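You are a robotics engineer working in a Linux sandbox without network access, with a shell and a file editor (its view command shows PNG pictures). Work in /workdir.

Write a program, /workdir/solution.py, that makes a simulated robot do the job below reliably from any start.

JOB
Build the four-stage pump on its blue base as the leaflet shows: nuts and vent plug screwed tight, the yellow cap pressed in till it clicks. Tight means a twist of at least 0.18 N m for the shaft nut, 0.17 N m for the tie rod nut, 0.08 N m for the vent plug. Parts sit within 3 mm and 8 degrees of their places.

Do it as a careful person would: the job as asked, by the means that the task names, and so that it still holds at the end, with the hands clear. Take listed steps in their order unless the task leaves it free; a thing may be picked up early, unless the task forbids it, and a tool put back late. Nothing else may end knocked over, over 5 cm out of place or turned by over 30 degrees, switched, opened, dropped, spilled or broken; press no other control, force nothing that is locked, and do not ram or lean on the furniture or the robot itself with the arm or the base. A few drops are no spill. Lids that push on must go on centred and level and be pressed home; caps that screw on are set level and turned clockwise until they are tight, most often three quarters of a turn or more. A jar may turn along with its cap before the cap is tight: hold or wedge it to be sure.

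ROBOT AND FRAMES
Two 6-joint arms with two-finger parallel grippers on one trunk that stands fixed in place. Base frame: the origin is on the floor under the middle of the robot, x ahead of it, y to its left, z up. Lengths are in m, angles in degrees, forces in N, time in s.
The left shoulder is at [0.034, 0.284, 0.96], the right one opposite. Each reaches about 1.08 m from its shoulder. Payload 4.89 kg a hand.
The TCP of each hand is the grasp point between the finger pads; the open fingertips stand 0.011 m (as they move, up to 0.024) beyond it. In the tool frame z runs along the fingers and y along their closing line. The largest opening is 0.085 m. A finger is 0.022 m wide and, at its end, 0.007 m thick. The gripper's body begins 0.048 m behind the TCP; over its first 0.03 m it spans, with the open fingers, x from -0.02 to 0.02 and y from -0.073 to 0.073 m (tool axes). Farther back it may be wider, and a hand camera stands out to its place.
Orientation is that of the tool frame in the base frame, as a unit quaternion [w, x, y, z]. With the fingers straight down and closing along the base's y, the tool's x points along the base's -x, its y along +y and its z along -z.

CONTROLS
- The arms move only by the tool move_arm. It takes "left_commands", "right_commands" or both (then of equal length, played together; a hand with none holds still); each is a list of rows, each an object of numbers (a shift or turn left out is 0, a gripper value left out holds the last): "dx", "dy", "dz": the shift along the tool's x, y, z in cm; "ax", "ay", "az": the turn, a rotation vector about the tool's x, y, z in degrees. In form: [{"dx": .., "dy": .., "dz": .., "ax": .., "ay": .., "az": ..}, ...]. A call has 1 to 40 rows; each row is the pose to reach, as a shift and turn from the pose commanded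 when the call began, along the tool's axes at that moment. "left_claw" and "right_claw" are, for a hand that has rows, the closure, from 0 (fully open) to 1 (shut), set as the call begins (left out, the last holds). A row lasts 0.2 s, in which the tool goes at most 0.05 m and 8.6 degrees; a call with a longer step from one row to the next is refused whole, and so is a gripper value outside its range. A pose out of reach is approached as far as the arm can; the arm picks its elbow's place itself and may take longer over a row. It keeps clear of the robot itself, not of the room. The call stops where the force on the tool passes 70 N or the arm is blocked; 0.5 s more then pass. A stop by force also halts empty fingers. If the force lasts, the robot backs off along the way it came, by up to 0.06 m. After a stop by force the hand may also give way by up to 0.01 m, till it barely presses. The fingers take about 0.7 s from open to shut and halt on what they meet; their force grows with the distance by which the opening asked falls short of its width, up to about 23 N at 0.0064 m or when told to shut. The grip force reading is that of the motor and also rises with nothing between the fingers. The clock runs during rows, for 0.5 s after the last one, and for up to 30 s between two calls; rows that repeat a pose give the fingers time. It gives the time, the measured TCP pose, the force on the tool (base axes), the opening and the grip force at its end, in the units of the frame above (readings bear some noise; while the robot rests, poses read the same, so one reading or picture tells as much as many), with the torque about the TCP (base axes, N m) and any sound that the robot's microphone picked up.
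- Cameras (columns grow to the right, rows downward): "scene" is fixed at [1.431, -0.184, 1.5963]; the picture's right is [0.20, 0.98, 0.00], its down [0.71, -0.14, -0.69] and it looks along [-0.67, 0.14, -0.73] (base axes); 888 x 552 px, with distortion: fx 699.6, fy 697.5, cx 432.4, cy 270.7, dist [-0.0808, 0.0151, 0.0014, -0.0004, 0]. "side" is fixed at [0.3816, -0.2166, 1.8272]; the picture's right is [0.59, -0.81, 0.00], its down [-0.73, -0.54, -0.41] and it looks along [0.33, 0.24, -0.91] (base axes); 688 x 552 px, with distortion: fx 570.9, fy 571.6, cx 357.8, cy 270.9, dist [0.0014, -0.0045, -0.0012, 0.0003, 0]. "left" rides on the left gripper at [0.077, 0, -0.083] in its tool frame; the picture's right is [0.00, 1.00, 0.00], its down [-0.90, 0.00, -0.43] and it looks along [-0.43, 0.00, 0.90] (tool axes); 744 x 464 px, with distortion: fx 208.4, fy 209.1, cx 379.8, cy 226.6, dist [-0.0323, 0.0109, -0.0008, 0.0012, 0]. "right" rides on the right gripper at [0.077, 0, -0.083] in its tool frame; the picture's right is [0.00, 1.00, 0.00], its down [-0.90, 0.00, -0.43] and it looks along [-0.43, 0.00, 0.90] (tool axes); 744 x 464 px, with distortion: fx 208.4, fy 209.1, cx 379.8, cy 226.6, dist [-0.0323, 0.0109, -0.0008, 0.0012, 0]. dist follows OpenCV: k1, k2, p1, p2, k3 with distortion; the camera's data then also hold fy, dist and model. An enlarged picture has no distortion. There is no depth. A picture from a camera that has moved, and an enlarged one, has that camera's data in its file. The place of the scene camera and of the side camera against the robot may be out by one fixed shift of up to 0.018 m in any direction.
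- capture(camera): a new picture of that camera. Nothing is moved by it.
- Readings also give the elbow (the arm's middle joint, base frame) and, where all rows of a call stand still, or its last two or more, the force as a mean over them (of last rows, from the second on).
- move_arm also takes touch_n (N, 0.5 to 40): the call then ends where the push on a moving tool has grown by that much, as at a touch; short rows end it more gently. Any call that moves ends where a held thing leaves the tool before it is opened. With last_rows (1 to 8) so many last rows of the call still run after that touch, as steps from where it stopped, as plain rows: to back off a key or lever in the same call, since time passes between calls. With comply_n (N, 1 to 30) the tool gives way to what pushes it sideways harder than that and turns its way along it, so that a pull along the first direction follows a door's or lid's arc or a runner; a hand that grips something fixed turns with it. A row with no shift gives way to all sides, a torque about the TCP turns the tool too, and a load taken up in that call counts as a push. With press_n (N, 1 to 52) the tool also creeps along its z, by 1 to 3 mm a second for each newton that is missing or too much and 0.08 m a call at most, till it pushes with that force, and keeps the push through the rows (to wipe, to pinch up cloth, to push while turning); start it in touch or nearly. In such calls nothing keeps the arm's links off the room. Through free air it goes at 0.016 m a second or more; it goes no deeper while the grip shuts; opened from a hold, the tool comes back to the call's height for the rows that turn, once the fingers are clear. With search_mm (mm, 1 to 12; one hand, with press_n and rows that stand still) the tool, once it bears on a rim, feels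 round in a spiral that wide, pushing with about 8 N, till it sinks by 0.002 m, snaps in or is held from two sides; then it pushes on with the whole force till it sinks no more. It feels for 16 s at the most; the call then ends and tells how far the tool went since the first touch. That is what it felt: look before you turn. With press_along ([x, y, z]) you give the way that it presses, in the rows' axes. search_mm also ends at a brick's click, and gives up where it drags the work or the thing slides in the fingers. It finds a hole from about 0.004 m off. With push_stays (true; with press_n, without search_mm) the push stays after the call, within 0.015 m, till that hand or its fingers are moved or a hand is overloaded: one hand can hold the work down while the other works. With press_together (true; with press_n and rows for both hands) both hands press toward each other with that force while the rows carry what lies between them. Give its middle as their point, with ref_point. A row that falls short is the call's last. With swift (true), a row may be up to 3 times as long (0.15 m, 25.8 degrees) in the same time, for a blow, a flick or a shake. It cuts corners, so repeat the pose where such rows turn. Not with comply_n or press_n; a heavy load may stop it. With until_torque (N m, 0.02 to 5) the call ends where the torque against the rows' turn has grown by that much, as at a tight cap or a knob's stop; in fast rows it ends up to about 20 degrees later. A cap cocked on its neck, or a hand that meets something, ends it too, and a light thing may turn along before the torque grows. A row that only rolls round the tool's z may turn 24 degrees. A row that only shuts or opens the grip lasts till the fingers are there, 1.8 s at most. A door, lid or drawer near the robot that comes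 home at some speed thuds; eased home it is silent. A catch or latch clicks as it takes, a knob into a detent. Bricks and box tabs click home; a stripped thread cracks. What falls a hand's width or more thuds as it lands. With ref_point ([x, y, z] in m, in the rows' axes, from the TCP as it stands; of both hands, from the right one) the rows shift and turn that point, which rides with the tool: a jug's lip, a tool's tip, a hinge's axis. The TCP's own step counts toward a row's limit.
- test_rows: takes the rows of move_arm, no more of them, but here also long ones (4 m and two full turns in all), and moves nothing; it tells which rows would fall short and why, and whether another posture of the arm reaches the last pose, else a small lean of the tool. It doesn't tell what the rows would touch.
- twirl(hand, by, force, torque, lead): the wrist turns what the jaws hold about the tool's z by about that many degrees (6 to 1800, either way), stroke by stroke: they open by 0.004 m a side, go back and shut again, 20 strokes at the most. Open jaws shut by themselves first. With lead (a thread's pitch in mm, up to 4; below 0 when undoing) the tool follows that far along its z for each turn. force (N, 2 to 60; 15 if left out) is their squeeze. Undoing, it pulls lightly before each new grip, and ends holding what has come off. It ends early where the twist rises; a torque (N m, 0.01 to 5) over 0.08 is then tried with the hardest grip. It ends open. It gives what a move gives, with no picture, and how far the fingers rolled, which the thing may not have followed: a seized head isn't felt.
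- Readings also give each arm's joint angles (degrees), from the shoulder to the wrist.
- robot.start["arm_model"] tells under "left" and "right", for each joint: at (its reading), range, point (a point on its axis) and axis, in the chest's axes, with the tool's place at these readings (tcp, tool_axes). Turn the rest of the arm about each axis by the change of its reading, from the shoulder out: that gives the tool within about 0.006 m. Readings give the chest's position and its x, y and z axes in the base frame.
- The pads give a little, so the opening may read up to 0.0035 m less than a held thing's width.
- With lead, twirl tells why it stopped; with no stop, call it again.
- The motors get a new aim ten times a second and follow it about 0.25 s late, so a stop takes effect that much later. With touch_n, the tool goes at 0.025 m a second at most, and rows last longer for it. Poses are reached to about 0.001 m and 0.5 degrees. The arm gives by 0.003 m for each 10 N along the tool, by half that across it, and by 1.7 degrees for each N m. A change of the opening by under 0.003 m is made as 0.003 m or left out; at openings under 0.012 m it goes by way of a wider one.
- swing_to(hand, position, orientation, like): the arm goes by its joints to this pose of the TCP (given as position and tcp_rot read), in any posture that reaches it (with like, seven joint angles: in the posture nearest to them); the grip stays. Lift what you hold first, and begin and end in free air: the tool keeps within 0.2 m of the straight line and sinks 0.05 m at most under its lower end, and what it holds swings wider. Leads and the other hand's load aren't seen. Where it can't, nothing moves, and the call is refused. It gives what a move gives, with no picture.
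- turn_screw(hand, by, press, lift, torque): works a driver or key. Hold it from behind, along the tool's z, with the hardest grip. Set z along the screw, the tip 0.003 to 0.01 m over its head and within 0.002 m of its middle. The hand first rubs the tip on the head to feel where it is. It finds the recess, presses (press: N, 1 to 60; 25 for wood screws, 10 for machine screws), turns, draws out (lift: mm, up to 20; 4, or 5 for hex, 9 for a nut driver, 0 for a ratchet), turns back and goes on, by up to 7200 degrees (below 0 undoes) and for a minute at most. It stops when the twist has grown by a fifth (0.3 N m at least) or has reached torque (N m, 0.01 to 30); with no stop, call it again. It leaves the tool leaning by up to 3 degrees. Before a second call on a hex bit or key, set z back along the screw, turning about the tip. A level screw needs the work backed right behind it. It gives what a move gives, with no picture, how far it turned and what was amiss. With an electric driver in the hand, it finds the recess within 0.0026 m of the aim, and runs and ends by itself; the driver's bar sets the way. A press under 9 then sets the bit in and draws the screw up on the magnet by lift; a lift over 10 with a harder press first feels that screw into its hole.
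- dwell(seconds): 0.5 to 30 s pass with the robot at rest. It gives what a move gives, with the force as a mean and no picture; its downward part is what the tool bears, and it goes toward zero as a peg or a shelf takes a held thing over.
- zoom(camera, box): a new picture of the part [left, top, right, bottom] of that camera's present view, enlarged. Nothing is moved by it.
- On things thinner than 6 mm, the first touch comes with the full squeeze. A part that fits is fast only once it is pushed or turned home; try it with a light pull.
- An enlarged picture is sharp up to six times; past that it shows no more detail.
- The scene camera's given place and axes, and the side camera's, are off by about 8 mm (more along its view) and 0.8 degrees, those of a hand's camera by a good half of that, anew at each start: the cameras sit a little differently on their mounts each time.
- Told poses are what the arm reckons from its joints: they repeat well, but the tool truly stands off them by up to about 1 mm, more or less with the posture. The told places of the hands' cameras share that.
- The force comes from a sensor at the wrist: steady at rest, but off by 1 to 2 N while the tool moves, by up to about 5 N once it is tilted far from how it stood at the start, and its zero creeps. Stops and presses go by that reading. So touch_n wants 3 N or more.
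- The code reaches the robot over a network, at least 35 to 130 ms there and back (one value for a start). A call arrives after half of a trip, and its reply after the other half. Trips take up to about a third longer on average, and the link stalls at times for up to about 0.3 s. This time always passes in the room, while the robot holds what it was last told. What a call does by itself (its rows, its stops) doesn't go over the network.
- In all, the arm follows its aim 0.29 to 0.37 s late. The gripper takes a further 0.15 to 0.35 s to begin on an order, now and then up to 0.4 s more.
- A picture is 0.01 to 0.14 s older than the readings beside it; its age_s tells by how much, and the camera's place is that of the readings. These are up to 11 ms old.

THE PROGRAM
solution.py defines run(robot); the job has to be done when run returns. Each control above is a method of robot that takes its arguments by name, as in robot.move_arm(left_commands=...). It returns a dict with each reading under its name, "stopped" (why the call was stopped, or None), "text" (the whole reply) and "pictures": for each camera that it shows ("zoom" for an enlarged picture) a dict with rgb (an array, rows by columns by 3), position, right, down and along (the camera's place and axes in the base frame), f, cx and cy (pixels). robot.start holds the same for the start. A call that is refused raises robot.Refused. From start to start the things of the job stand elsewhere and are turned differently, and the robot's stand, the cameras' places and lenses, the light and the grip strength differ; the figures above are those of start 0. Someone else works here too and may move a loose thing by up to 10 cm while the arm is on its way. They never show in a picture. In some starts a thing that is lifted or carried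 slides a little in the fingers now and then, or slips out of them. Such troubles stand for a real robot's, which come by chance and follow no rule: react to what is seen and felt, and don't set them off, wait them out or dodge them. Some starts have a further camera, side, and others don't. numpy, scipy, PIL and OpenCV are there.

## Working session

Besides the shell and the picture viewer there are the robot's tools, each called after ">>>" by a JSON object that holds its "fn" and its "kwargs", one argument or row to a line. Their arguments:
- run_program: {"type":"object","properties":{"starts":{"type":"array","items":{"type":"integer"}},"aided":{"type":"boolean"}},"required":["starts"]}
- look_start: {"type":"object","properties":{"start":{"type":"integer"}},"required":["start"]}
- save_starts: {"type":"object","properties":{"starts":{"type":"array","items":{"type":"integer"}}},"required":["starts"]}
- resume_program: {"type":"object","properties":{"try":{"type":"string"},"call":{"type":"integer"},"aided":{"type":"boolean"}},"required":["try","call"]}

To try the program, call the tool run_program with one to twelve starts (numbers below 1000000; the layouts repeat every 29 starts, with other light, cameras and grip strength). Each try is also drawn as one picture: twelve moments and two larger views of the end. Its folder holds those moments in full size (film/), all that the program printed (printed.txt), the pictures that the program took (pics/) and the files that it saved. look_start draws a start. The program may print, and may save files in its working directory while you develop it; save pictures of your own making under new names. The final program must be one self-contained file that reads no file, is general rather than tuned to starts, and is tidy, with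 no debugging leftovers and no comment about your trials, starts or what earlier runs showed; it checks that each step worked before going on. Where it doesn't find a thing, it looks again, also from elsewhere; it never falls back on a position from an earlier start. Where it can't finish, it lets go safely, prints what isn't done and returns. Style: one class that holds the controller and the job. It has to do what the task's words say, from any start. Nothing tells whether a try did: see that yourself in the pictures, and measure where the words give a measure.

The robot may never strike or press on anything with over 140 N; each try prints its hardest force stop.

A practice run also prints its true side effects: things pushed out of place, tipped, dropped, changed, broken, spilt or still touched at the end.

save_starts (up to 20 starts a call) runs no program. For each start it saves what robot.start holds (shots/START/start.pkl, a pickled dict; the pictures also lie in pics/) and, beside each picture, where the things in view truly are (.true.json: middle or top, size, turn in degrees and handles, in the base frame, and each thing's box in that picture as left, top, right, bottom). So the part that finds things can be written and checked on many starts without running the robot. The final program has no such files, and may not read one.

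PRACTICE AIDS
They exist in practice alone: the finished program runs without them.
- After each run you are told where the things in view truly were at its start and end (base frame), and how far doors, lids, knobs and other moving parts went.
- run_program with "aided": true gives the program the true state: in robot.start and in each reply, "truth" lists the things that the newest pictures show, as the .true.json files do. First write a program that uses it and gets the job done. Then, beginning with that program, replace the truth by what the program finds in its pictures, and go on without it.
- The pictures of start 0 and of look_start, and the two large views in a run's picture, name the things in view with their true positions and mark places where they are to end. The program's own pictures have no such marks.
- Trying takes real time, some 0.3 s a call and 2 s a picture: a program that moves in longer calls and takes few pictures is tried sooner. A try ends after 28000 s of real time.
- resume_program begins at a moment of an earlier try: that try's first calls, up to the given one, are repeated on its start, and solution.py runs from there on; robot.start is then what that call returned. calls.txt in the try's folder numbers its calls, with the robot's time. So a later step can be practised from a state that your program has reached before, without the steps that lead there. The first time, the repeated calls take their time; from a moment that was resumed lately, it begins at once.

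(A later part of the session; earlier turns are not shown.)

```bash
                                if other.kind is part.kind and apart(other.pose, part.pose) < 25)
                    face = apply(part.pose, (0, 0, part.kind.face[1]))
                    sightings.append((mark, view, view.project(face), face[2]))
        if not sightings:
            return
        numbers = np.array([sighting[0] for sighting in sightings])
        same = numbers[:, None] == numbers

        def misses(change):
            self.mounts[self.hand][:] = pose(change[:3], change[3:])
            places = np.array([view.ground(pixel, height)[:2] for _, view, pixel, height in sightings])
            scatter = places - same @ places / same.sum(axis=1, keepdims=True)
            return np.r_[scatter.ravel() / 0.25, change[:3] / 6, change[3:] / 0.6]

        misses(least_squares(misses, np.zeros(6), loss="soft_l1").x)

    def close_views(self):
        """Pictures of one large part from close by, with the hand turned round it."""
        mark = min(self.loose, key=lambda part: np.hypot(*(part.pose[:2, 3] - (720, 300 * SIDE[self.hand])))
                   - 300 * part.score - 4 * min(part.kind.radius, 25) - 3 * min(apart(part.pose, self.base), 170))
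        views = []
        for yaw in (100, 0, -100):
            tool = tool_pose(*mark.pose[:2, 3], self.bench + CARRY + 25, yaw * SIDE[self.hand], 0)
            if clearance(self.hand, within_reach(self.hand, tool), 60, self.obstacles()) > 6:
                self.travel(tool, 60)
                views.append(self.look(mark.pose[:3, 3], 80))
        return views

    def feel_bench(self):
        """Measures the bench's height by touching bare mat with the fingertips."""
        spot = min(self.free_spots(40), key=lambda spot: np.hypot(*(spot - (760, 300 * SIDE[self.hand])))
                   - 3 * min(np.hypot(*(spot - self.base[:2, 3])), 170))
        touch = tool_pose(*spot, self.bench + fingertip(NARROW), 0, 0)
        self.travel(shifted(touch, CARRY * UP), NARROW)
        if self.move(shifted(touch, -10 * UP), stride=4, touch_n=4):
            self.benches[self.hand] = self.aim[2, 3] - fingertip(self.gap)

    def measure_base(self):
        """Measures the base from close above it, with the working hand turned three ways."""
        views = []
        for yaw in (-70, 0, 70):
            self.travel(self.base @ tool_pose(0, 0, 210, yaw * SIDE[self.hand], 0), 85)
            views.append(self.look(apply(self.base, (0, 0, 110)), 90))
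        start = shifted(self.base, (self.bench - self.base[2, 3]) * UP)
        self.bases[self.hand] = fit_edges(views, base_edges, start, (4, 4, 0, 0, 0, 2))[0]

    def chart(self, views):
        """Maps the parts, the bare mat, and what else stands on it: low things in its midst, the leaflet behind."""
        for view in views:
            self.note(view)
            green = cv2.blur(sample(view.colours["mat"], view.project(GRID)), (3, 3)) > 0.75
            self.mat |= binary_opening(green, iterations=2)
        for part in self.loose:
            self.mat |= np.linalg.norm(GRID - part.pose[:3, 3], axis=2) < part.kind.points[:, 1].max() + 8
        low = GRID[binary_opening(binary_fill_holes(self.mat) & ~self.mat, np.ones((5, 5)))]
        low = low[np.any(np.abs(apply(np.linalg.inv(self.base), low)) > np.add(PLATE, 25), axis=1)]
        hidden = binary_opening(~self.mat, np.ones((25, 1))) & (GRID[..., 0] > self.base[0, 3] + 80)
        edge = GRID[1:][hidden[1:] & self.mat[:-1]][::3]
        leaflet = [edge + (0.25 * height, 0, height) for height in range(4, 290, 12)]
        self.fixtures = np.vstack([low + 16 * UP, low + 8 * UP, *leaflet, apply(self.base, base_points())])

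    # Planning

    def obstacles(self, but=None):
        parts = [part for part in self.loose + self.fitted if part is not but]
        return np.vstack([self.fixtures] + [apply(part.pose, part.kind.points) for part in parts])

    def free_spots(self, radius):
        """Points of the mat with nothing within the radius."""
        free = self.mat.astype(np.uint8)
        cells = np.rint((self.obstacles()[:, :2] - GRID[0, 0, :2]) / CELL).astype(int)
        free[tuple(np.clip(cells, 0, np.array(free.shape) - 1).T)] = 0
        room = CELL * cv2.distanceTransform(free, cv2.DIST_L2, 5)
        return GRID[::4, ::4, :2][room[::4, ::4] > radius]

    @staticmethod
    def roomy(hand, tools, kind, play, obstacles, needed=2.0):
        """Those of the poses that the open hand can take without touching anything, the roomiest first."""
        rated = []
        for tool in tools:
            if abs(yaw_of(tool)) < max(YAWS) + 3 and arm_line(hand, tool)[1] > 0:
                tips = apply(tool, [(x, 0, fingertip(2 * kind.radius)) for x in (-11, 11)])[:, 2].min()
                room = min(clearance(hand, tool, 2 * kind.radius + play, obstacles[obstacles[:, 2] > tips]), 8)
                if room > needed:
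                    rated.append((room - abs(yaw_of(tool)) / 200, tool))
        return [tool for _, tool in sorted(rated, key=lambda rating: -rating[0])]

    def takes(self, hand, part, lean, yaws=range(0, 360, 10)):
        """The poses in which the hand can take a loose part."""
        tools = [part.pose @ grasp(part.kind, yaw, lean) for yaw in yaws]
        tools = [tool for tool in tools if arm_line(hand, shifted(tool, CARRY * UP))[1] > 0]
        return tools and self.roomy(hand, tools, part.kind, PLAY, self.obstacles(part))

    def leaves(self, hand, step, lean):
        """The poses in which the hand can let go of the step's part: at its seat or, where the palm would
        meet the shaft's end, as far down the shaft as it gets."""
        seat = self.bases[hand] @ pose(step.seat)
        tools = [seat @ grasp(step.kind, yaw, lean) for yaw in YAWS if step.kind is not HEAD or abs(yaw) >= 50]
        tools = [tool for tool in tools if arm_line(hand, shifted(tool, (step.entry + 5 - step.seat[2]) * UP))[1] > 0]
        obstacles = self.obstacles()
        for lift in np.arange(0, max(1, 88 - step.seat[2]), 4):
            if found := self.roomy(hand, [shifted(tool, lift * UP) for tool in tools], step.kind, SNUG, obstacles, 3):
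                return found
        return []

    def direct_plan(self, step, parts, leaves):
        """A carry of one of the parts straight to its seat, with the hand as upright as may be."""
        for (hand, lean), ends in leaves.items():
            for part in parts:
                for end in ends if step.kind is HEAD else ends[:1]:
                    yaws = [yaw_of(end) - yaw_of(self.bases[hand])] if step.kind is HEAD else range(0, 360, 10)
                    for take in self.takes(hand, part, lean, yaws):
                        return Plan(hand, part, take, end)
        return None

    def relay_plan(self, step, parts, leaves):
        """A carry of one of the parts to a free spot from which it can go straight to its seat."""
        spots = self.free_spots(step.kind.points[:, 1].max() + 26)
        for lean, part, hand in itertools.product(LEANS, parts, HANDS):
            for take in self.takes(hand, part, lean)[:1]:
                hold = np.linalg.inv(part.pose) @ take
                near = [spot for spot in spots if all(
                    arm_line(arm, tool_pose(*spot, BENCH + 90, 0, tilt))[1] > 12
                    for arm, tilt in ((hand, lean), next(iter(leaves))))]
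                near.sort(key=lambda spot: sum(np.hypot(*(spot - end[:2, 3])) for end in (part.pose, self.base))
                          + 300 * (np.hypot(*(spot - self.base[:2, 3])) < 130))
                for spot in near[:25]:
                    tools = [upright((*spot, self.benches[hand]), yaw) @ hold for yaw in range(0, 360, 15)]
                    for end in self.roomy(hand, tools, step.kind, PLAY, self.obstacles(part), 6)[::4]:
                        if arm_line(hand, shifted(end, CARRY * UP))[1] > 0 and self.direct_plan(
                                step, [Part(part.kind, end @ np.linalg.inv(hold))], leaves):
                            return Plan(hand, part, take, end)
        return None

    # Handling

    def candidates(self, kind):
        """The loose parts of a kind, the surest first. Searches the bench if none is known."""
        places = itertools.product((0, 50), HANDS, (760, 990), (130, 460))
        while not any(part.kind is kind for part in self.loose):
            yaw, hand, x, y = next(places, [None] * 4)
            if not hand:
                raise Hitch("none is to be seen")
            self.use(hand)
            self.note(self.overlook(x, y * SIDE[hand], -yaw * SIDE[hand]))
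        wanted = sum(step.kind is kind for step in STEPS[len(self.fitted):])
        return sorted((part for part in self.loose if part.kind is kind), key=lambda part: -part.score)[:wanted]

    def pick(self, plan):
        """Looks at the part again from close by, and takes it."""
        kind, gap = plan.part.kind, 2 * plan.part.kind.radius + PLAY
        self.use(plan.hand)
        self.travel(shifted(plan.take, CARRY * UP), gap)
        seen = self.note(self.look(plan.part.pose[:3, 3], 85))
        part = next((part for part in seen if part.kind is kind and apart(part.pose, plan.part.pose) < 12), None)
        if not part:
            self.loose = [other for other in self.loose if other is not plan.part]
            self.note(self.overlook(*plan.part.pose[:2, 3]))
            raise Hitch("it is no longer where it was")
        if kind is not HEAD:
            part.pose[:3, :3] = plan.part.pose[:3, :3]
        take = part.pose @ np.linalg.inv(plan.part.pose) @ plan.take
        self.move(shifted(take, (kind.height + 8) * UP))
        if self.move(take, touch_n=8):
            raise Hitch("the fingers met something")
        self.grip(0)
        if abs(self.gap - 2 * kind.radius + 1) > 3:
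            self.grip(gap)
            raise Hitch("the fingers did not close on it")
        self.loose.remove(part)
        if kind is not HEAD:
            part.pose = upright(part.pose[:3, 3], yaw_of(take))
        view = self.look(apply(part.pose, (0, 0, kind.face[1])), kind.points[:, 1].max() + 10)
        part = view.fit_part(kind, part.pose, (2, 2, 0, 0, 0, 3 * (kind is HEAD)))
        self.held = Part(kind, np.linalg.inv(view.tool) @ part.pose)

    def check_held(self):
        pass

    def release(self, play):
        """Opens the fingers. Returns the part where it was let go."""
        part, self.held = Part(self.held.kind, self.measured() @ self.held.pose), None
        self.grip(2 * part.kind.radius + play)
        return part

    def set_down(self, leave):
        """Sets the held part on the mat."""
        self.travel(shifted(leave, CARRY * UP))
        self.check_held()
        self.move(shifted(leave, -0.5 * UP), touch_n=5)
        self.loose.append(self.release(PLAY))

    def find_seat(self, step, leave):
        """The seat's pose. The head has some play on the stack, so its ports are measured afresh."""
        seat = self.base @ pose(step.seat)
        if port := {PLUG: VENT, CAP: PORT}.get(step.kind):
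            mouth = ring(port.radius, step.entry - step.seat[2])
            self.travel(shifted(leave, 35 * UP), 50)
            seat = fit_edges([self.look(seat[:3, 3], 30)], lambda eye: mouth, seat, (2.5, 2.5, 0, 0, 0, 0))[0]
        return seat

    def insert(self, step, seat, leave):
        """Brings the held part over its seat, lowers it as far as it goes, and lets go."""
        depth = (leave @ self.held.pose)[2, 3]
        self.travel(shifted(leave, (self.bench + step.entry + 8 - depth) * UP))
        self.check_held()
        x, y, z, yaw, lean = coordinates(leave)
        if step.kind is HEAD:
            leave = tool_pose(x, y, z, yaw + wrapped(yaw_of(seat) - yaw_of(leave @ self.held.pose)), lean)
        goal = shifted(leave, (*seat[:2, 3], depth - 0.5) - (leave @ self.held.pose)[:3, 3])
        self.move(shifted(goal, (self.bench + step.entry + 4 - depth) * UP))
        for _ in range(5):
            if not self.move(goal, stride=4, touch_n=5):
                break
            foot = (self.measured() @ self.held.pose)[2, 3] - self.bench
            if foot < max(step.seat[2] + step.rest, depth - self.bench) + 1.2:
                break
            if foot > step.entry - 1.5:
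                self.send(np.zeros((3, 6)), press_n=6, search_mm=4, press_along=(-self.aim[2, :3]).tolist())
                self.aims[self.hand] = self.measured()
            goal[:2, 3] = self.measured()[:2, 3]
            self.move(shifted(goal, (self.aim[2, 3] - goal[2, 3]) * UP))
        else:
            raise Hitch("it does not go on")
        self.release(SNUG)

    def seated(self, step):
        """The step's part as it shows near its seat, and how far it stands over the seat."""
        seat = self.base @ pose(step.seat)
        view = self.look(apply(seat, (0, 0, step.kind.face[1])), step.kind.points[:, 1].max() + 15)
        where, support = fit_edges([view], step.kind.edges, seat, (1.5, 1.5, 4, 0, 0, 0))
        return Part(step.kind, where, support), where[2, 3] - seat[2, 3]

    def turn(self, step, centre, angle, torque, stride=23.9):
        """One stroke: winds the open hand back, grips, and turns the part. Returns whether the twist rose
        to the torque. The centre is the TCP's place at the end of the stroke."""
        lead = step.pitch * angle / 360 * UP
        self.roll(SIDE[self.hand] * self.readings[f"{self.hand}_joint angles"][-1] - angle / 2, centre + lead)
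        self.grip(0)
        if abs(self.gap - 2 * step.kind.radius) > 3:
            self.grip(2 * step.kind.radius + SNUG)
            raise Hitch("the fingers did not close on it")
        reached = self.roll(angle, centre, stride, until_torque=torque)
        self.grip(2 * step.kind.radius + SNUG)
        return reached

    def unwind(self):
        self.roll(SIDE[self.hand] * self.readings[f"{self.hand}_joint angles"][-1], self.aim[:3, 3])

    def run_down(self, step, centre):
        """Screws a part down to its seat, without force."""
        for _ in range(int(np.ceil(360 * step.rest / step.pitch / STROKE))):
            if self.turn(step, centre, STROKE, 0.12):
                break

    def tighten(self, step, centre):
        """Turns a part until the twist is felt to pass what is asked, and then on for a margin."""
        if not any(self.turn(step, centre, STROKE, step.torque + 0.02, 12) for _ in range(5)):
            raise Hitch("it does not come tight")
        self.turn(step, centre, 240, step.torque + 0.13, 8)

    def press(self, step, seat):
        """Presses the cap with shut fingers, harder each time, until it clicks."""
        top = shifted(seat, step.kind.height * UP)
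        x, y, _, yaw, lean = coordinates(self.aim)
        self.move(shifted(self.aim, 20 * UP))
        self.grip(0)
        self.travel(top @ tool_pose(0, 0, 10, yaw, lean) @ pose((0, 0, -fingertip(0))))
        self.move(shifted(self.aim, -15 * UP), stride=4, touch_n=4)
        for force in (25, 38, 52):
            self.send(np.zeros((6, 6)), press_n=force)
            if "heard" in self.readings["text"]:
                break
        self.aims[self.hand] = shifted(self.measured(), -0.3 * self.force[2] * UP)
        self.move(shifted(self.measured(), 25 * UP))

    def finish(self, step, seat, leave):
        centre = leave[:3, 3] + seat[:3, 3] - apply(self.base, step.seat)
        if step.torque:
            self.run_down(step, centre)
            if step.kind is not ROD_NUT:
                self.tighten(step, centre)
            self.unwind()
        if step.kind is CAP:
            self.press(step, seat)
            self.grip(50)
        self.seated(step)
        self.fitted.append(Part(step.kind, seat))
        if step.kind is ROD_NUT and self.fitted[-2].kind is ROD_NUT:
            first, second = STEPS[len(self.fitted) - 2:len(self.fitted)]
            for nut in (second, first, second):
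                self.travel(shifted(leave, apply(self.base, nut.seat) - seat[:3, 3] + 20 * UP))
                self.move(shifted(leave, apply(self.base, nut.seat) - seat[:3, 3] + UP), touch_n=8)
                self.tighten(nut, self.aim[:3, 3] - UP)
                self.unwind()

    def attempt(self, step):
        leans = LEANS[:4] if step.rest else LEANS[:8]
        hands = sorted(HANDS, key=lambda hand: hand != self.hand)
        leaves = {(hand, lean): ends for lean in leans for hand in hands if (ends := self.leaves(hand, step, lean))}
        if not leaves:
            raise Hitch("no hand reaches its place")
        parts = self.candidates(step.kind)
        if plan := self.direct_plan(step, parts, leaves):
            self.use(plan.hand)
            seat = self.find_seat(step, plan.leave)
            self.pick(plan)
            self.insert(step, seat, plan.leave)
            self.finish(step, seat, plan.leave)
        elif plan := self.relay_plan(step, parts, leaves):
            self.pick(plan)
            self.set_down(plan.leave)
        else:
            raise Hitch("no hand can take it")

    def build(self):
        if not self.bases:
            self.survey()
        while len(self.fitted) < len(STEPS):
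            count = len(self.fitted)
            for _ in range(8):
                try:
                    self.attempt(STEPS[count])
                except Slip as hitch:
                    self.held = None
                    self.note(self.overlook(*self.aim[:2, 3]))
                except Hitch as hitch:
                    if self.held or "none" in str(hitch):
                        return
                if len(self.fitted) > count:
                    break
            else:
                return
        self.park()
E
python3 dev/ev5.py
```

```text
0 [(841.0, -53.0, 0, 0.78), (836.0, -50.0, 0, 0.74)]
3 [(839.0, 51.0, 0, 0.85), (837.0, 50.0, -1, 0.7)]
5 [(837.0, 56.0, 0, 0.47), (838.0, 58.0, -1, 0.56)]
8 [(833.0, 49.0, 0, 0.89), (841.0, 43.0, -1, 0.59)]
11 [(884.0, 148.0, 0, 0.8), (884.0, 148.0, 0, 0.88)]
12 [(832.0, 43.0, 1, 0.85), (833.0, 48.0, 0, 0.81)]
16 [(835.0, 51.0, 0, 0.72), (829.0, 47.0, -1, 0.69)]
18 [(881.0, 99.0, 1, 0.52), (873.0, 105.0, 41, 0.49)]
good impeller 109 [0.47 0.85 0.92 1.  ]
good sleeve 110 [0.6  0.73 0.95 1.  ]
good shaft nut 29 [0.63 0.66 0.74 0.94]
good tie rod nut 57 [0.52 0.73 0.82 0.97]
good cap 31 [0.68 0.77 0.89 1.  ]
good chamber 89 [0.48 0.61 0.88 1.  ]
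good discharge head 18 [0.47 0.49 0.7  0.84]
good vent plug 25 [0.78 0.81 0.98 1.  ]
false ('tie rod nut', '-') 2 [0.45 0.45 0.45 0.45]
false ('impeller', '-') 1 [0.49 0.49 0.49 0.49]
false ('chamber', '-') 3 [0.45 0.54 0.55 0.55]
false ('tie rod nut', 'stage impeller') 1 [0.45 0.45 0.45 0.45]
false ('shaft nut', 'stage chamber') 1 [0.53 0.53 0.53 0.53]
{'stage impeller': [(3, 1)], 'tie rod nut': [(3, 1), (3, 2), (3, 9), (3, 9)], 'stage chamber': [(8, 7), (8, 10), (11, 8)], 'discharge head': [(18, 10)]} 0.3860911503434181
```

```bash
cd /workdir && ls && ls runs src dev && wc -l src/*.py dev/*.py && cat src/a_head.py src/a_kinds.py src/b_body.py
```

```text
dev
pics
runs
shots
solution.py
src
start0
dev:
ba0.py
ev1.py
ev2.py
ev3.py
ev4.py
ev5.py
exp1.py
exp2.py
exp3.py
lib0.py
make.py
mont.py
prof.py
pv.py
reach.py
tail.py
unwrap.py
x1.py
x2.py

runs:
002_start0
003_start0
004_start0
005_start0
006_start0
006_start1
006_start2
006_start4
007_start0
007_start11
007_start12
007_start16
007_start18
007_start3
007_start5
007_start8
008_start4
009_start4
010_start4
011_start4
012_start4

src:
a_head.py
a_kinds.py
b_body.py
c_view.py
d_job.py
   93 src/a_head.py
  133 src/a_kinds.py
   69 src/b_body.py
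  217 src/c_view.py
  582 src/d_job.py
   32 dev/ba0.py
   30 dev/ev1.py
   20 dev/ev2.py
   31 dev/ev3.py
   14 dev/ev4.py
   31 dev/ev5.py
   38 dev/exp1.py
   25 dev/exp2.py
   22 dev/exp3.py
   42 dev/lib0.py
   13 dev/make.py
   15 dev/mont.py
   36 dev/prof.py
   23 dev/pv.py
   23 dev/reach.py
   70 dev/tail.py
    9 dev/unwrap.py
   25 dev/x1.py
   20 dev/x2.py
 1613 total
"""Builds the four-stage pump: four times impeller, sleeve and chamber, then the shaft nut, the
discharge head, two tie rod nuts, the vent plug and the cap.

Lengths are in millimetres and angles in degrees; only the calls to the robot convert them.
A pose is a 4 x 4 matrix. A part's frame has its origin under the part's middle and z along its axis.
"""
import itertools
from dataclasses import dataclass
from functools import cached_property
from typing import NamedTuple

import cv2
import numpy as np
from scipy.ndimage import binary_fill_holes, binary_opening, maximum_filter1d
from scipy.optimize import least_squares
from scipy.spatial.transform import Rotation

HANDS = ("left", "right")
SIDE = {"left": 1, "right": -1}
UP = np.array([0.0, 0.0, 1.0])
BENCH = 740.0


# Poses

def pose(position=(0, 0, 0), turn=(0, 0, 0)):
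    """The pose with this position and rotation vector."""
    matrix = np.eye(4)
    matrix[:3, :3] = cv2.Rodrigues(np.radians(np.asarray(turn, float)))[0]
    matrix[:3, 3] = position
    return matrix


def upright(position, yaw=0.0):
    return pose(position, (0, 0, yaw))


def shifted(matrix, shift):
    moved = matrix.copy()
    moved[:3, 3] += shift
    return moved


def apply(matrix, points):
    return np.asarray(points, float) @ matrix[:3, :3].T + matrix[:3, 3]


def turn_of(matrix):
    return Rotation.from_matrix(matrix[:3, :3]).as_rotvec(degrees=True)


def tool_pose(x, y, z, yaw, lean):
    """The tool with its fingers down. A positive lean swings them ahead, away from the camera's side."""
    return upright((x, y, z), yaw) @ pose(turn=(0, 180 - lean, 0))


def coordinates(tool):
    """The arguments of tool_pose that give this pose."""
    return np.append(tool[:3, 3], (yaw_of(tool), np.degrees(np.arctan2(-tool[2, 0], -tool[2, 2]))))


def yaw_of(matrix):
    return np.degrees(np.arctan2(-matrix[0, 1], matrix[1, 1]))


def tilt_of(matrix):
    return np.degrees(np.arccos(np.clip(matrix[2, 2], -1, 1)))


def wrapped(angle):
    return (angle + 180) % 360 - 180


def apart(a, b):
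    """The level distance between two poses."""
    return float(np.linalg.norm(a[:2, 3] - b[:2, 3]))


def ring(radius, height, centre=(0, 0), count=48):
    """Points on a level circle: each row holds a position and the tangent there."""
    angle = (np.arange(count) + 0.5) * 2 * np.pi / count
    cos, sin, zero = np.cos(angle), np.sin(angle), np.zeros(count)
    return np.c_[centre[0] + radius * cos, centre[1] + radius * sin, zero + height, -sin, cos, zero]


def flanks(radius, bottom, top, centre, eye):
    """Points on the two outlines of an upright cylinder as the eye sees it, in the form of ring."""
    sight = eye - (centre[0], centre[1], top)
    across = np.cross(sight, UP)
    count = int((top - bottom) * np.linalg.norm(across) / np.linalg.norm(sight) / 1.2)
    across *= radius / np.linalg.norm(across)
    return np.reshape([(*(centre[:2] + side * across[:2]), z, *UP)
                       for side in (1, -1) for z in np.linspace(bottom, top, count + 2)[1:-1]], (-1, 6))
# The parts

class Drum(NamedTuple):
    """An upright cylinder."""
    radius: float
    bottom: float
    top: float
    centre: tuple = (0, 0)

    def points(self):
        """Points on its side and its top."""
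        rings = [(self.radius, z) for z in np.arange(self.top, self.bottom, -6.0)]
        rings += [(radius, self.top) for radius in np.arange(self.radius - 6, 0, -6.0)]
        return np.vstack([ring(radius, z, self.centre, int(radius) + 5)[:, :3] for radius, z in rings])

    def holds(self, points, margin=0.0):
        return ((np.linalg.norm(points[..., :2] - self.centre[:2], axis=-1) < self.radius + margin)
                & (points[..., 2] > self.bottom - margin) & (points[..., 2] < self.top + margin))


def unhidden(edges, drums, eye):
    """The edge points whose line of sight passes through none of the drums."""
    sight = eye - edges[:, None, :3]
    rays = edges[:, None, :3] + sight / np.linalg.norm(sight, axis=2, keepdims=True) * np.geomspace(1, 70, 20)[:, None]
    return edges[~np.any([drum.holds(rays, -0.3) for drum in drums], axis=(0, 2))]


@dataclass(frozen=True)
class Kind:
    """The look and the measures of one kind of part."""
    name: str
    colour: str
    grip: float   # height of the fingertips over the part's foot when it is held
    face: tuple   # (radius, height) of a ring on the top face that shows the colour
    drums: tuple  # what the part is made up of, the gripped drum first
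    rims: tuple   # its round edges, as arguments of ring

    @property
    def radius(self):
        return self.drums[0].radius

    @property
    def height(self):
        return max(drum.top for drum in self.drums)

    @cached_property
    def points(self):
        return np.vstack([drum.points() for drum in self.drums])

    def edges(self, eye):
        """The edges that show from the eye, both in the part's frame."""
        edges = [ring(*rim) for rim in self.rims] + [flanks(*drum, eye) for drum in self.drums]
        return unhidden(np.vstack(edges), self.drums, eye)


@dataclass(eq=False)
class Part:
    kind: Kind
    pose: np.ndarray
    score: float = 1.0  # how well the pictures bear it out


@dataclass(frozen=True)
class Step:
    """The fitting of one part."""
    kind: Kind
    seat: tuple          # where its foot ends, in the base's frame
    entry: float         # the height of its foot as it begins to go on or in
    rest: float = 0.0    # how far over the seat it comes to rest until it is screwed or pressed
    pitch: float = 0.0
    torque: float = 0.0  # N m


# The base's frame has its origin on the bench under the shaft, and the inlet toward -x.
PLATE = (48.0, 72.0, 10.0)
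RODS = ((0, 47), (0, -47))
ROD_TOP = 174.0
SHAFT_TOP = 144.0
HEAD_SEAT = 126.0
POSTS = (Drum(5, 44, 127), Drum(4, 128, SHAFT_TOP), *(Drum(3, 25, ROD_TOP, rod) for rod in RODS))
VENT = Drum(8, 30, 40, (-18.7, 0))
PORT = Drum(13, 30, 38, (14.3, 0))

IMPELLER = Kind("impeller", "yellow", 1.0, (18, 7.3), (Drum(23.5, 0, 7.3), Drum(8, 7, 11)),
                ((23.5, 0), (23.5, 7.3), (12, 7.3), (8, 11)))
SLEEVE = Kind("sleeve", "black", 1.2, (6.8, 11), (Drum(8.5, 0, 11),), ((8.5, 0), (8.5, 11)))
CHAMBER = Kind("chamber", "grey", 9.0, (24.5, 25), (Drum(30, 0, 22), Drum(26, 21, 25)),
               ((30, 0), (30, 22), (11, 25)))
SHAFT_NUT = Kind("shaft nut", "grey", 5.5, (9, 14), (Drum(13, 4, 14), Drum(8, 0, 5)),
                 ((13.1, 4), (13.1, 14), (5.1, 14)))
HEAD = Kind("discharge head", "blue", 10.0, (26, 30),
            (Drum(30, 0, 30), VENT, PORT, *(Drum(9, 22, 30, rod) for rod in RODS)),
            ((30, 0), (30, 29.7), (8, 40, VENT.centre), (13, 38, PORT.centre),
             *((radius, 30, rod, 24) for rod in RODS for radius in (4.5, 9))))
ROD_NUT = Kind("tie rod nut", "yellow", 3.0, (7.5, 14), (Drum(11, 4, 14), Drum(7, 0, 5)),
               ((11.2, 4), (11.1, 14), (4.1, 14)))
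PLUG = Kind("vent plug", "red", 9.0, (6, 19), (Drum(10, 7, 19), Drum(4, 0, 8)), ((10.2, 7), (10.1, 18.3)))
CAP = Kind("cap", "yellow", 7.0, (7, 15), (Drum(12, 6, 15), Drum(8, 0, 7)), ((12, 6), (12, 14.3)))
KINDS = (CHAMBER, HEAD, IMPELLER, SHAFT_NUT, CAP, ROD_NUT, PLUG, SLEEVE)

STEPS = (
    *(Step(kind, (0, 0, height + 22 * stage), SHAFT_TOP) for stage in range(4)
      for kind, height in ((IMPELLER, 42.0), (SLEEVE, 53.0), (CHAMBER, 38.0))),
    Step(SHAFT_NUT, (0, 0, 130.0), SHAFT_TOP, 7.0, 1.25, 0.18),
    Step(HEAD, (0, 0, HEAD_SEAT), ROD_TOP - 22),
    *(Step(ROD_NUT, (*rod, HEAD_SEAT + 30), ROD_TOP, 6.0, 1.0, 0.17) for rod in RODS),
    Step(PLUG, (*VENT.centre, HEAD_SEAT + VENT.top - 7), HEAD_SEAT + VENT.top, 3.0, 1.0, 0.08),
    Step(CAP, (*PORT.centre, HEAD_SEAT + PORT.top - 6), HEAD_SEAT + PORT.top, 1.5),
)


def plate_edges(eye):
    """The outline of the base's plate and the rim of its bare seat."""
    x, y, z = PLATE
    corners = np.array([(x, -y, z - 2), (x, y, z - 2), (-x, y, z - 2), (-x, -y, z - 2)])
    edges = [ring(26, 40, count=96)]
    for a, b in zip(corners, np.roll(corners, -1, axis=0)):
        side = np.c_[np.linspace(a, b, 26)[1:-1], np.tile((b - a) / np.linalg.norm(b - a), (24, 1))]
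        if np.cross(b - a, UP) @ (eye - a) > 0:
            side[:, 2] = 2
        edges.append(side)
    return np.vstack(edges)


def base_edges(eye):
    """The same, with the shaft and the tie rods."""
    tips = [ring(3, SHAFT_TOP, count=24)] + [ring(2.2, ROD_TOP, rod, 24) for rod in RODS]
    return np.vstack([plate_edges(eye)] + tips + [flanks(*post, eye) for post in POSTS])


def base_points():
    plate = list(itertools.product(np.linspace(-1, 1, 14), np.linspace(-1, 1, 21), [1])) * np.array(PLATE)
    return np.vstack([plate] + [drum.points() for drum in (Drum(37, 10, 38), Drum(14, 10, 38, (-48, 0)), *POSTS)])
# The arms

def fingertip(gap):
    """How far the fingertips stand beyond the TCP; they swing on links of 57.5 mm."""
    return np.sqrt(57.5 ** 2 - (gap / 2 - 5.7) ** 2) - 33


def grasp(kind, yaw, lean):
    """The tool's pose in the frame of the part that it holds. Leaning pads grip near their lower corner."""
    offset = np.clip(0.37 * lean, -8, 8)
    height = kind.grip + (11 - abs(offset)) * np.sin(np.radians(abs(lean)))
    return tool_pose(0, 0, height, yaw, lean) @ pose((-offset, 0, -fingertip(2 * kind.radius)))


def arm_line(hand, tool):
    """The arm's joints from the wrist back to the elbow, and by how much it could still stretch."""
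    shoulder = np.array([60, 420 * SIDE[hand], 960])
    wrist = apply(tool, (0, 0, -242))
    x, y, _ = wrist - shoulder
    pan = np.arctan2(y, x) + SIDE[hand] * np.arcsin(134 / np.hypot(x, y))
    across = np.array([-np.sin(pan), np.cos(pan), 0])
    ahead = np.cross(tool[:3, 2], across)
    ahead /= np.linalg.norm(ahead)
    knuckle = wrist - 100 * ahead
    forearm = knuckle + 134 * SIDE[hand] * across
    span = np.linalg.norm(forearm - shoulder)
    along = (forearm - shoulder) / span
    upper = min(425, (span ** 2 + 425 ** 2 - 392 ** 2) / (2 * span))
    elbow = shoulder + upper * along + np.sqrt(425 ** 2 - upper ** 2) * np.cross(along, across)
    return (wrist, knuckle - 20 * ahead, forearm, elbow), 811 - span


def within_reach(hand, tool):
    """The pose, drawn toward the shoulder if the arm would fall short of it."""
    while True:
        joints, spare = arm_line(hand, tool)
        if spare >= 0:
            return tool
        back = (joints[3] - joints[2]) * (1, 1, 0)
        tool = shifted(tool, back * (0.5 - spare) / np.linalg.norm(back))


def hand_boxes(gap):
    """Boxes round the hand, in the tool's frame. Those of a finger stand for its mirror image too."""
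    half, tip = gap / 2, fingertip(gap)
    return [
        ((-11, half, tip - 40), (11, half + 8, tip)),        # pad
        ((-14, half, tip - 45), (14, half + 18, tip - 24)),  # finger
        ((-20, half, -78), (20, half + 31, tip - 44)),       # its links
        ((-20, -64, -95), (20, 64, -48)),                    # palm
        ((-58, -22, -125), (100, 22, -76)),                  # camera and its counterpart
        ((-38, -38, -250), (38, 38, -78)),                   # wrist
    ]


def clearance(hand, tool, gap, obstacles, load=None):
    """The room between obstacle points and the hand, its arm and its load (points in the tool's frame)."""
    boxes = hand_boxes(gap)
    if load is not None:
        boxes.append((load.min(axis=0), load.max(axis=0)))
    local = (obstacles - tool[:3, 3]) @ tool[:3, :3]
    local[:, 1] = np.abs(local[:, 1])
    local = local[(np.abs(local[:, 0] - 20) < 100) & (local[:, 1] < 95) & (local[:, 2] < 60)]
    room = min(np.maximum(low - local, local - high).max(axis=1).min(initial=20) for low, high in np.array(boxes))
    tall = obstacles[obstacles[:, 2] > BENCH + 60]
    for a, b in itertools.pairwise(arm_line(hand, tool)[0]):
        share = np.clip((tall - a) @ (b - a) / np.sum((b - a) ** 2), 0, 1)
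        room = min(room, np.linalg.norm(tall - a - np.outer(share, b - a), axis=1).min(initial=100) - 52)
    return room
```

```bash
cd /workdir && cat src/c_view.py
```

```text
# Pictures

def sample(image, pixels):
    pixels = pixels.astype(np.float32)
    return cv2.remap(image, pixels[..., 0], pixels[..., 1], cv2.INTER_LINEAR)


class View:
    """One picture without distortion, and what can be measured in it."""

    def __init__(self, picture, mount, tool, gap):
        self.image = cv2.GaussianBlur(picture["rgb"].astype(np.float32), (0, 0), 0.8)
        self.focal = picture["f"]
        self.centre = np.array([picture["cx"], picture["cy"]])
        self.size = np.array(self.image.shape[1::-1])
        axes = Rotation.from_matrix(np.transpose([picture[axis] for axis in ("right", "down", "along")]))
        self.told = pose(1000 * np.array(picture["position"]), axes.as_rotvec(degrees=True))
        self.mount, self.tool, self.gap = mount, tool, gap

    @property
    def camera(self):
        return self.told @ self.mount

    @property
    def eye(self):
        return self.camera[:3, 3]

    def project(self, points):
        local = (points - self.eye) @ self.camera[:3, :3]
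        return self.focal * local[..., :2] / np.maximum(local[..., 2:], 1) + self.centre

    def ground(self, pixel, height):
        ray = self.camera[:3, :3] @ np.append((pixel - self.centre) / self.focal, 1)
        return self.eye + ray * (height - self.eye[2]) / min(ray[2], -0.2)

    @cached_property
    def open(self):
        """A mask of what the fingers leave in view."""
        mask = np.pad(np.ones(self.size[::-1] - 6, np.float32), 3)
        for box, side in itertools.product(hand_boxes(self.gap)[:3], (1, -1)):
            corners = self.project(apply(self.tool, np.array(list(itertools.product(*zip(*box)))) * (1, side, 1)))
            cv2.fillConvexPoly(mask, cv2.convexHull(corners.astype(np.int32)), 0)
        return mask

    def shows(self, points):
        return sample(self.open, self.project(points)[None])[0] > 0.5

    @cached_property
    def colours(self):
        """A mask for each colour. Colours are judged against the green mat, which cancels the light."""
        log = np.log(self.image + 6)
        few = log[::4, ::4].reshape(-1, 3)
        green = (2 * few[:, 1] - few[:, 0] - few[:, 2] > 0.2) & (few[:, 1] > few[:, [0, 2]].max(axis=1))
        log -= np.median(few[green] if green.any() else few, axis=0)
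        red, light, blue = log[..., 0] - log[..., 1], log[..., 1], log[..., 2] - log[..., 1]
        plain = (red < 0.6) & (blue > 0.03) & (blue - red < 0.25)
        masks = {
            "mat": (np.abs(red) < 0.12) & (np.abs(blue) < 0.14) & (light > -0.8),
            "yellow": (red > 0.1) & (red < 0.95) & (blue < -0.1) & (red - blue > 0.33) & (light > -1.0),
            "red": (red > 0.65) & (blue > -0.1),
            "blue": blue - red > 0.3,
            "black": (light < -0.5) & (red > 0.08) & plain,
            "grey": (light > -0.45) & (red > 0.12) & plain,
        }
        return {name: mask * self.open for name, mask in masks.items()}

    def share(self, colour, points):
        """The share of these points, as far as they are in view, that show the colour."""
        return float(sample(self.colours[colour], self.project(points)[None]).sum()
                     / max(self.shows(points).sum(), len(points) / 2))

    def contrast(self, pixels, normals, reach):
        """Edge strength (0 to 1) along each normal, at every pixel from -reach to reach."""
        along = pixels[:, None] + normals[:, None] * np.arange(-reach - 1, reach + 2)[:, None]
        profile = sample(self.image, along)
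        level = cv2.blur(profile.mean(axis=2), (9, 1)) + 25
        step = np.linalg.norm(profile[:, 2:] - profile[:, :-2], axis=2) / level[:, 1:-1]
        step *= np.all((along[:, 1:-1] > 2) & (along[:, 1:-1] < self.size - 3), axis=2)
        return step / (step + 0.2)

    def fit_part(self, kind, start, spans):
        found, support = fit_edges([self], kind.edges, start, spans)
        return Part(kind, found, support * self.likeness(kind, found))

    def likeness(self, kind, where):
        """How well the colours suit a part at this pose (0 to 1): its face, its middle and its surroundings."""
        def share(radius, height):
            return self.share(kind.colour, apply(where, ring(radius, height)[:, :3]))

        face = min(1.0, share(*kind.face) / (0.55 if kind is HEAD else 0.8))
        alone = min(1.0, 2 * (1 - share(kind.radius + 3, kind.face[1])))
        if kind in (ROD_NUT, SHAFT_NUT, CAP):
            middle, around = (sample(self.image, self.project(apply(where, ring(radius, kind.face[1])[:, :3]))[None])
                              for radius in (1.5, kind.face[0]))
            bored = np.percentile(middle[..., 1], 20) < 0.75 * np.median(around[..., 1])
            face *= bored != (kind is CAP)
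        return face * alone

    def blobs(self, colour, radius, height):
        """The middles of patches of a colour that are about this wide, on the level plane at this height."""
        corners = [self.ground(self.size * corner, height)[:2] for corner in ((0, 0), (0, 1), (1, 0), (1, 1))]
        low, high = np.maximum(np.min(corners, 0), (450, -900)), np.minimum(np.max(corners, 0), (1300, 900))
        cell = radius / 6
        if np.any(high - low < 2 * cell):
            return []
        points = np.stack(np.meshgrid(*map(np.arange, low, high, (cell, cell)), [height]), -1)[:, :, 0]
        distance = np.hypot(*np.mgrid[-12:13, -12:13])
        inner, outer = distance <= 6, (distance > 9) & (distance <= 12)
        mask = sample(self.colours[colour], self.project(points))
        response = cv2.filter2D(mask, -1, inner / inner.sum() - outer / outer.sum())
        response = cv2.GaussianBlur(response, (0, 0), 1.5)
        return points[(response > 0.33) & (response == cv2.dilate(response, np.ones((9, 9))))]

    def find_base(self, bench):
        """The pose of the bare base and its score."""
        fits = [(None, 0.0)]
        for seat in self.blobs("grey", 27, bench + 39):
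            if self.share("blue", seat + ring(33, -3)[:, :3]) < 0.6:
                continue
            for yaw in range(0, 180, 30):
                found, score = fit_edges([self], plate_edges, upright((*seat[:2], bench), yaw), (6, 6, 0, 0, 0, 16))
                found, score = fit_edges([self], plate_edges, found, (3, 3, 0, 0, 0, 2))
                inlet = np.array([(-57, y, 33) for y in range(-6, 7)])
                found = max((found, found @ upright((0, 0, 0), 180)), key=lambda base: max(
                    self.share("yellow", apply(base, inlet + (x, 0, 0))) for x in range(-4, 5)))
                if self.shows(apply(found, ring(70, 10)[:, :3])).mean() > 0.9:
                    fits.append((found, score))
        return max(fits, key=lambda fit: fit[1])

    def covers(self, part, point):
        """Whether the line of sight to the point passes through the part."""
        middles = [part.pose[:3, 3] + height * UP for height in (0, part.kind.height)]
        return any(np.linalg.norm(self.ground(self.project(point), middle[2]) - middle) < part.kind.radius
                   for middle in middles)

    def find_parts(self, bench, kinds=KINDS):
        """The parts that stand upright on the mat."""
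        found = []
        for kind in kinds:
            for blob in self.blobs(kind.colour, kind.radius, bench + 0.8 * kind.face[1]):
                if any(self.covers(part, blob) for part in found):
                    continue
                if self.share("mat", blob + ring(kind.radius + 16, 0)[:, :3]) < 0.2:
                    continue
                foot, span = (*blob[:2], bench), 3 + kind.radius / 5
                if kind is HEAD:
                    part = max((self.fit_part(kind, upright(foot, yaw), (14, 14, 0, 0, 0, 16))
                                for yaw in range(0, 360, 30)), key=lambda fit: fit.score)
                else:
                    part = self.fit_part(kind, upright(foot), (span, span, 0, 0, 0, 0))
                if part.score > 0.45 and self.shows(apply(part.pose, ring(kind.radius, kind.face[1])[:, :3])).mean() > 0.8:
                    found.append(part)
        return found




def fit_edges(views, model, start, spans):
    """Lays a model's edges on those of the pictures.

    model gives the edges that show from an eye; spans tells how far to search in x, y, z and about x, y, z
    of the model's frame. Returns the pose and the share of the edge points that found an edge.
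    """
    free = np.flatnonzero(spans)
    spans = np.array(spans, float)[free]
    shown = [(view, model(apply(np.linalg.inv(start), view.eye))) for view in views]
    shown = [(view, edges[view.shows(apply(start, edges[:, :3]))]) for view, edges in shown]
    shown = [(view, edges) for view, edges in shown if len(edges) >= 16]
    if not shown:
        return start, 0.0
    tolerance = np.concatenate([np.maximum(1.2, 0.45 * view.focal / np.linalg.norm(
        apply(start, edges[:, :3]) - view.eye, axis=1)) for view, edges in shown])
    rows = np.arange(len(tolerance))

    def moved(matrix, amounts):
        change = np.zeros(6)
        change[free] = amounts
        return matrix @ pose(change[:3], change[3:])

    def linearised(matrix):
        """How far each edge point moves across its edge for each free unit, and a probe of the pictures there."""
        slopes, lines = [], []
        for view, edges in shown:
            pixels = view.project(apply(matrix, edges[:, :3]))
            tangents = view.project(apply(matrix, edges[:, :3] + 0.1 * edges[:, 3:])) - pixels
            normals = tangents[:, ::-1] * (1, -1) / (np.linalg.norm(tangents, axis=1, keepdims=True) + 1e-9)
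            nudged = np.array([apply(moved(matrix, nudge), edges[:, :3]) for nudge in 0.1 * np.eye(len(free))])
            slopes.append(10 * np.sum((view.project(nudged) - pixels) * normals, axis=2).T)
            lines.append((view, pixels, normals))
        return np.vstack(slopes), lambda reach: np.vstack([View.contrast(*line, reach) for line in lines])

    found, slack = start, np.inf
    count = {1: 41, 2: 25, 3: 15, 4: 9}.get(len(free), 5)
    while slack >= 1.2:
        slope, probe = linearised(found)
        sweep = np.abs(slope) @ spans
        reach, slack = int(sweep.max()) + 2, float(np.median(sweep)) / (count - 1)
        strength = cv2.dilate(probe(reach), np.ones((1, 2 * int(slack / 2) + 1)))
        strength = cv2.GaussianBlur(strength, (0, 1), max(0.5, slack / 2))
        grid = np.stack(np.meshgrid(*[np.linspace(-s, s, count) for s in spans]), -1).reshape(-1, len(free))
        found = moved(found, grid[strength[rows, np.rint(grid @ slope.T).astype(int) + reach].sum(axis=1).argmax()])
        spans = spans * min(0.6, 3.5 / (count - 1))
    reach = int(2 * tolerance.max()) + 2
    offsets = np.arange(1 - reach, reach)
    for _ in range(4):
        slope, probe = linearised(found)
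        strength = probe(reach)
        before, middle, after = strength[:, :-2], strength[:, 1:-1], strength[:, 2:]
        peaks = middle * (middle >= before) * (middle > after)
        best = (peaks * np.exp(-0.25 * (offsets / tolerance[:, None]) ** 2)).argmax(axis=1)
        a, b, c = before[rows, best], middle[rows, best], after[rows, best]
        miss = offsets[best] + np.clip(0.5 * (c - a) / np.maximum(2 * b - a - c, 1e-6), -0.5, 0.5)
        weight = np.minimum(peaks[rows, best], 0.5) / (1 + (miss / tolerance) ** 2)
        weighted = slope * weight[:, None]
        found = moved(found, np.linalg.solve(weighted.T @ weighted + 0.05 * np.eye(len(free)),
                                             weighted.T @ (miss * weight)))
    return found, float(np.mean((peaks[rows, best] > 0.25) & (np.abs(miss) < tolerance)))
```

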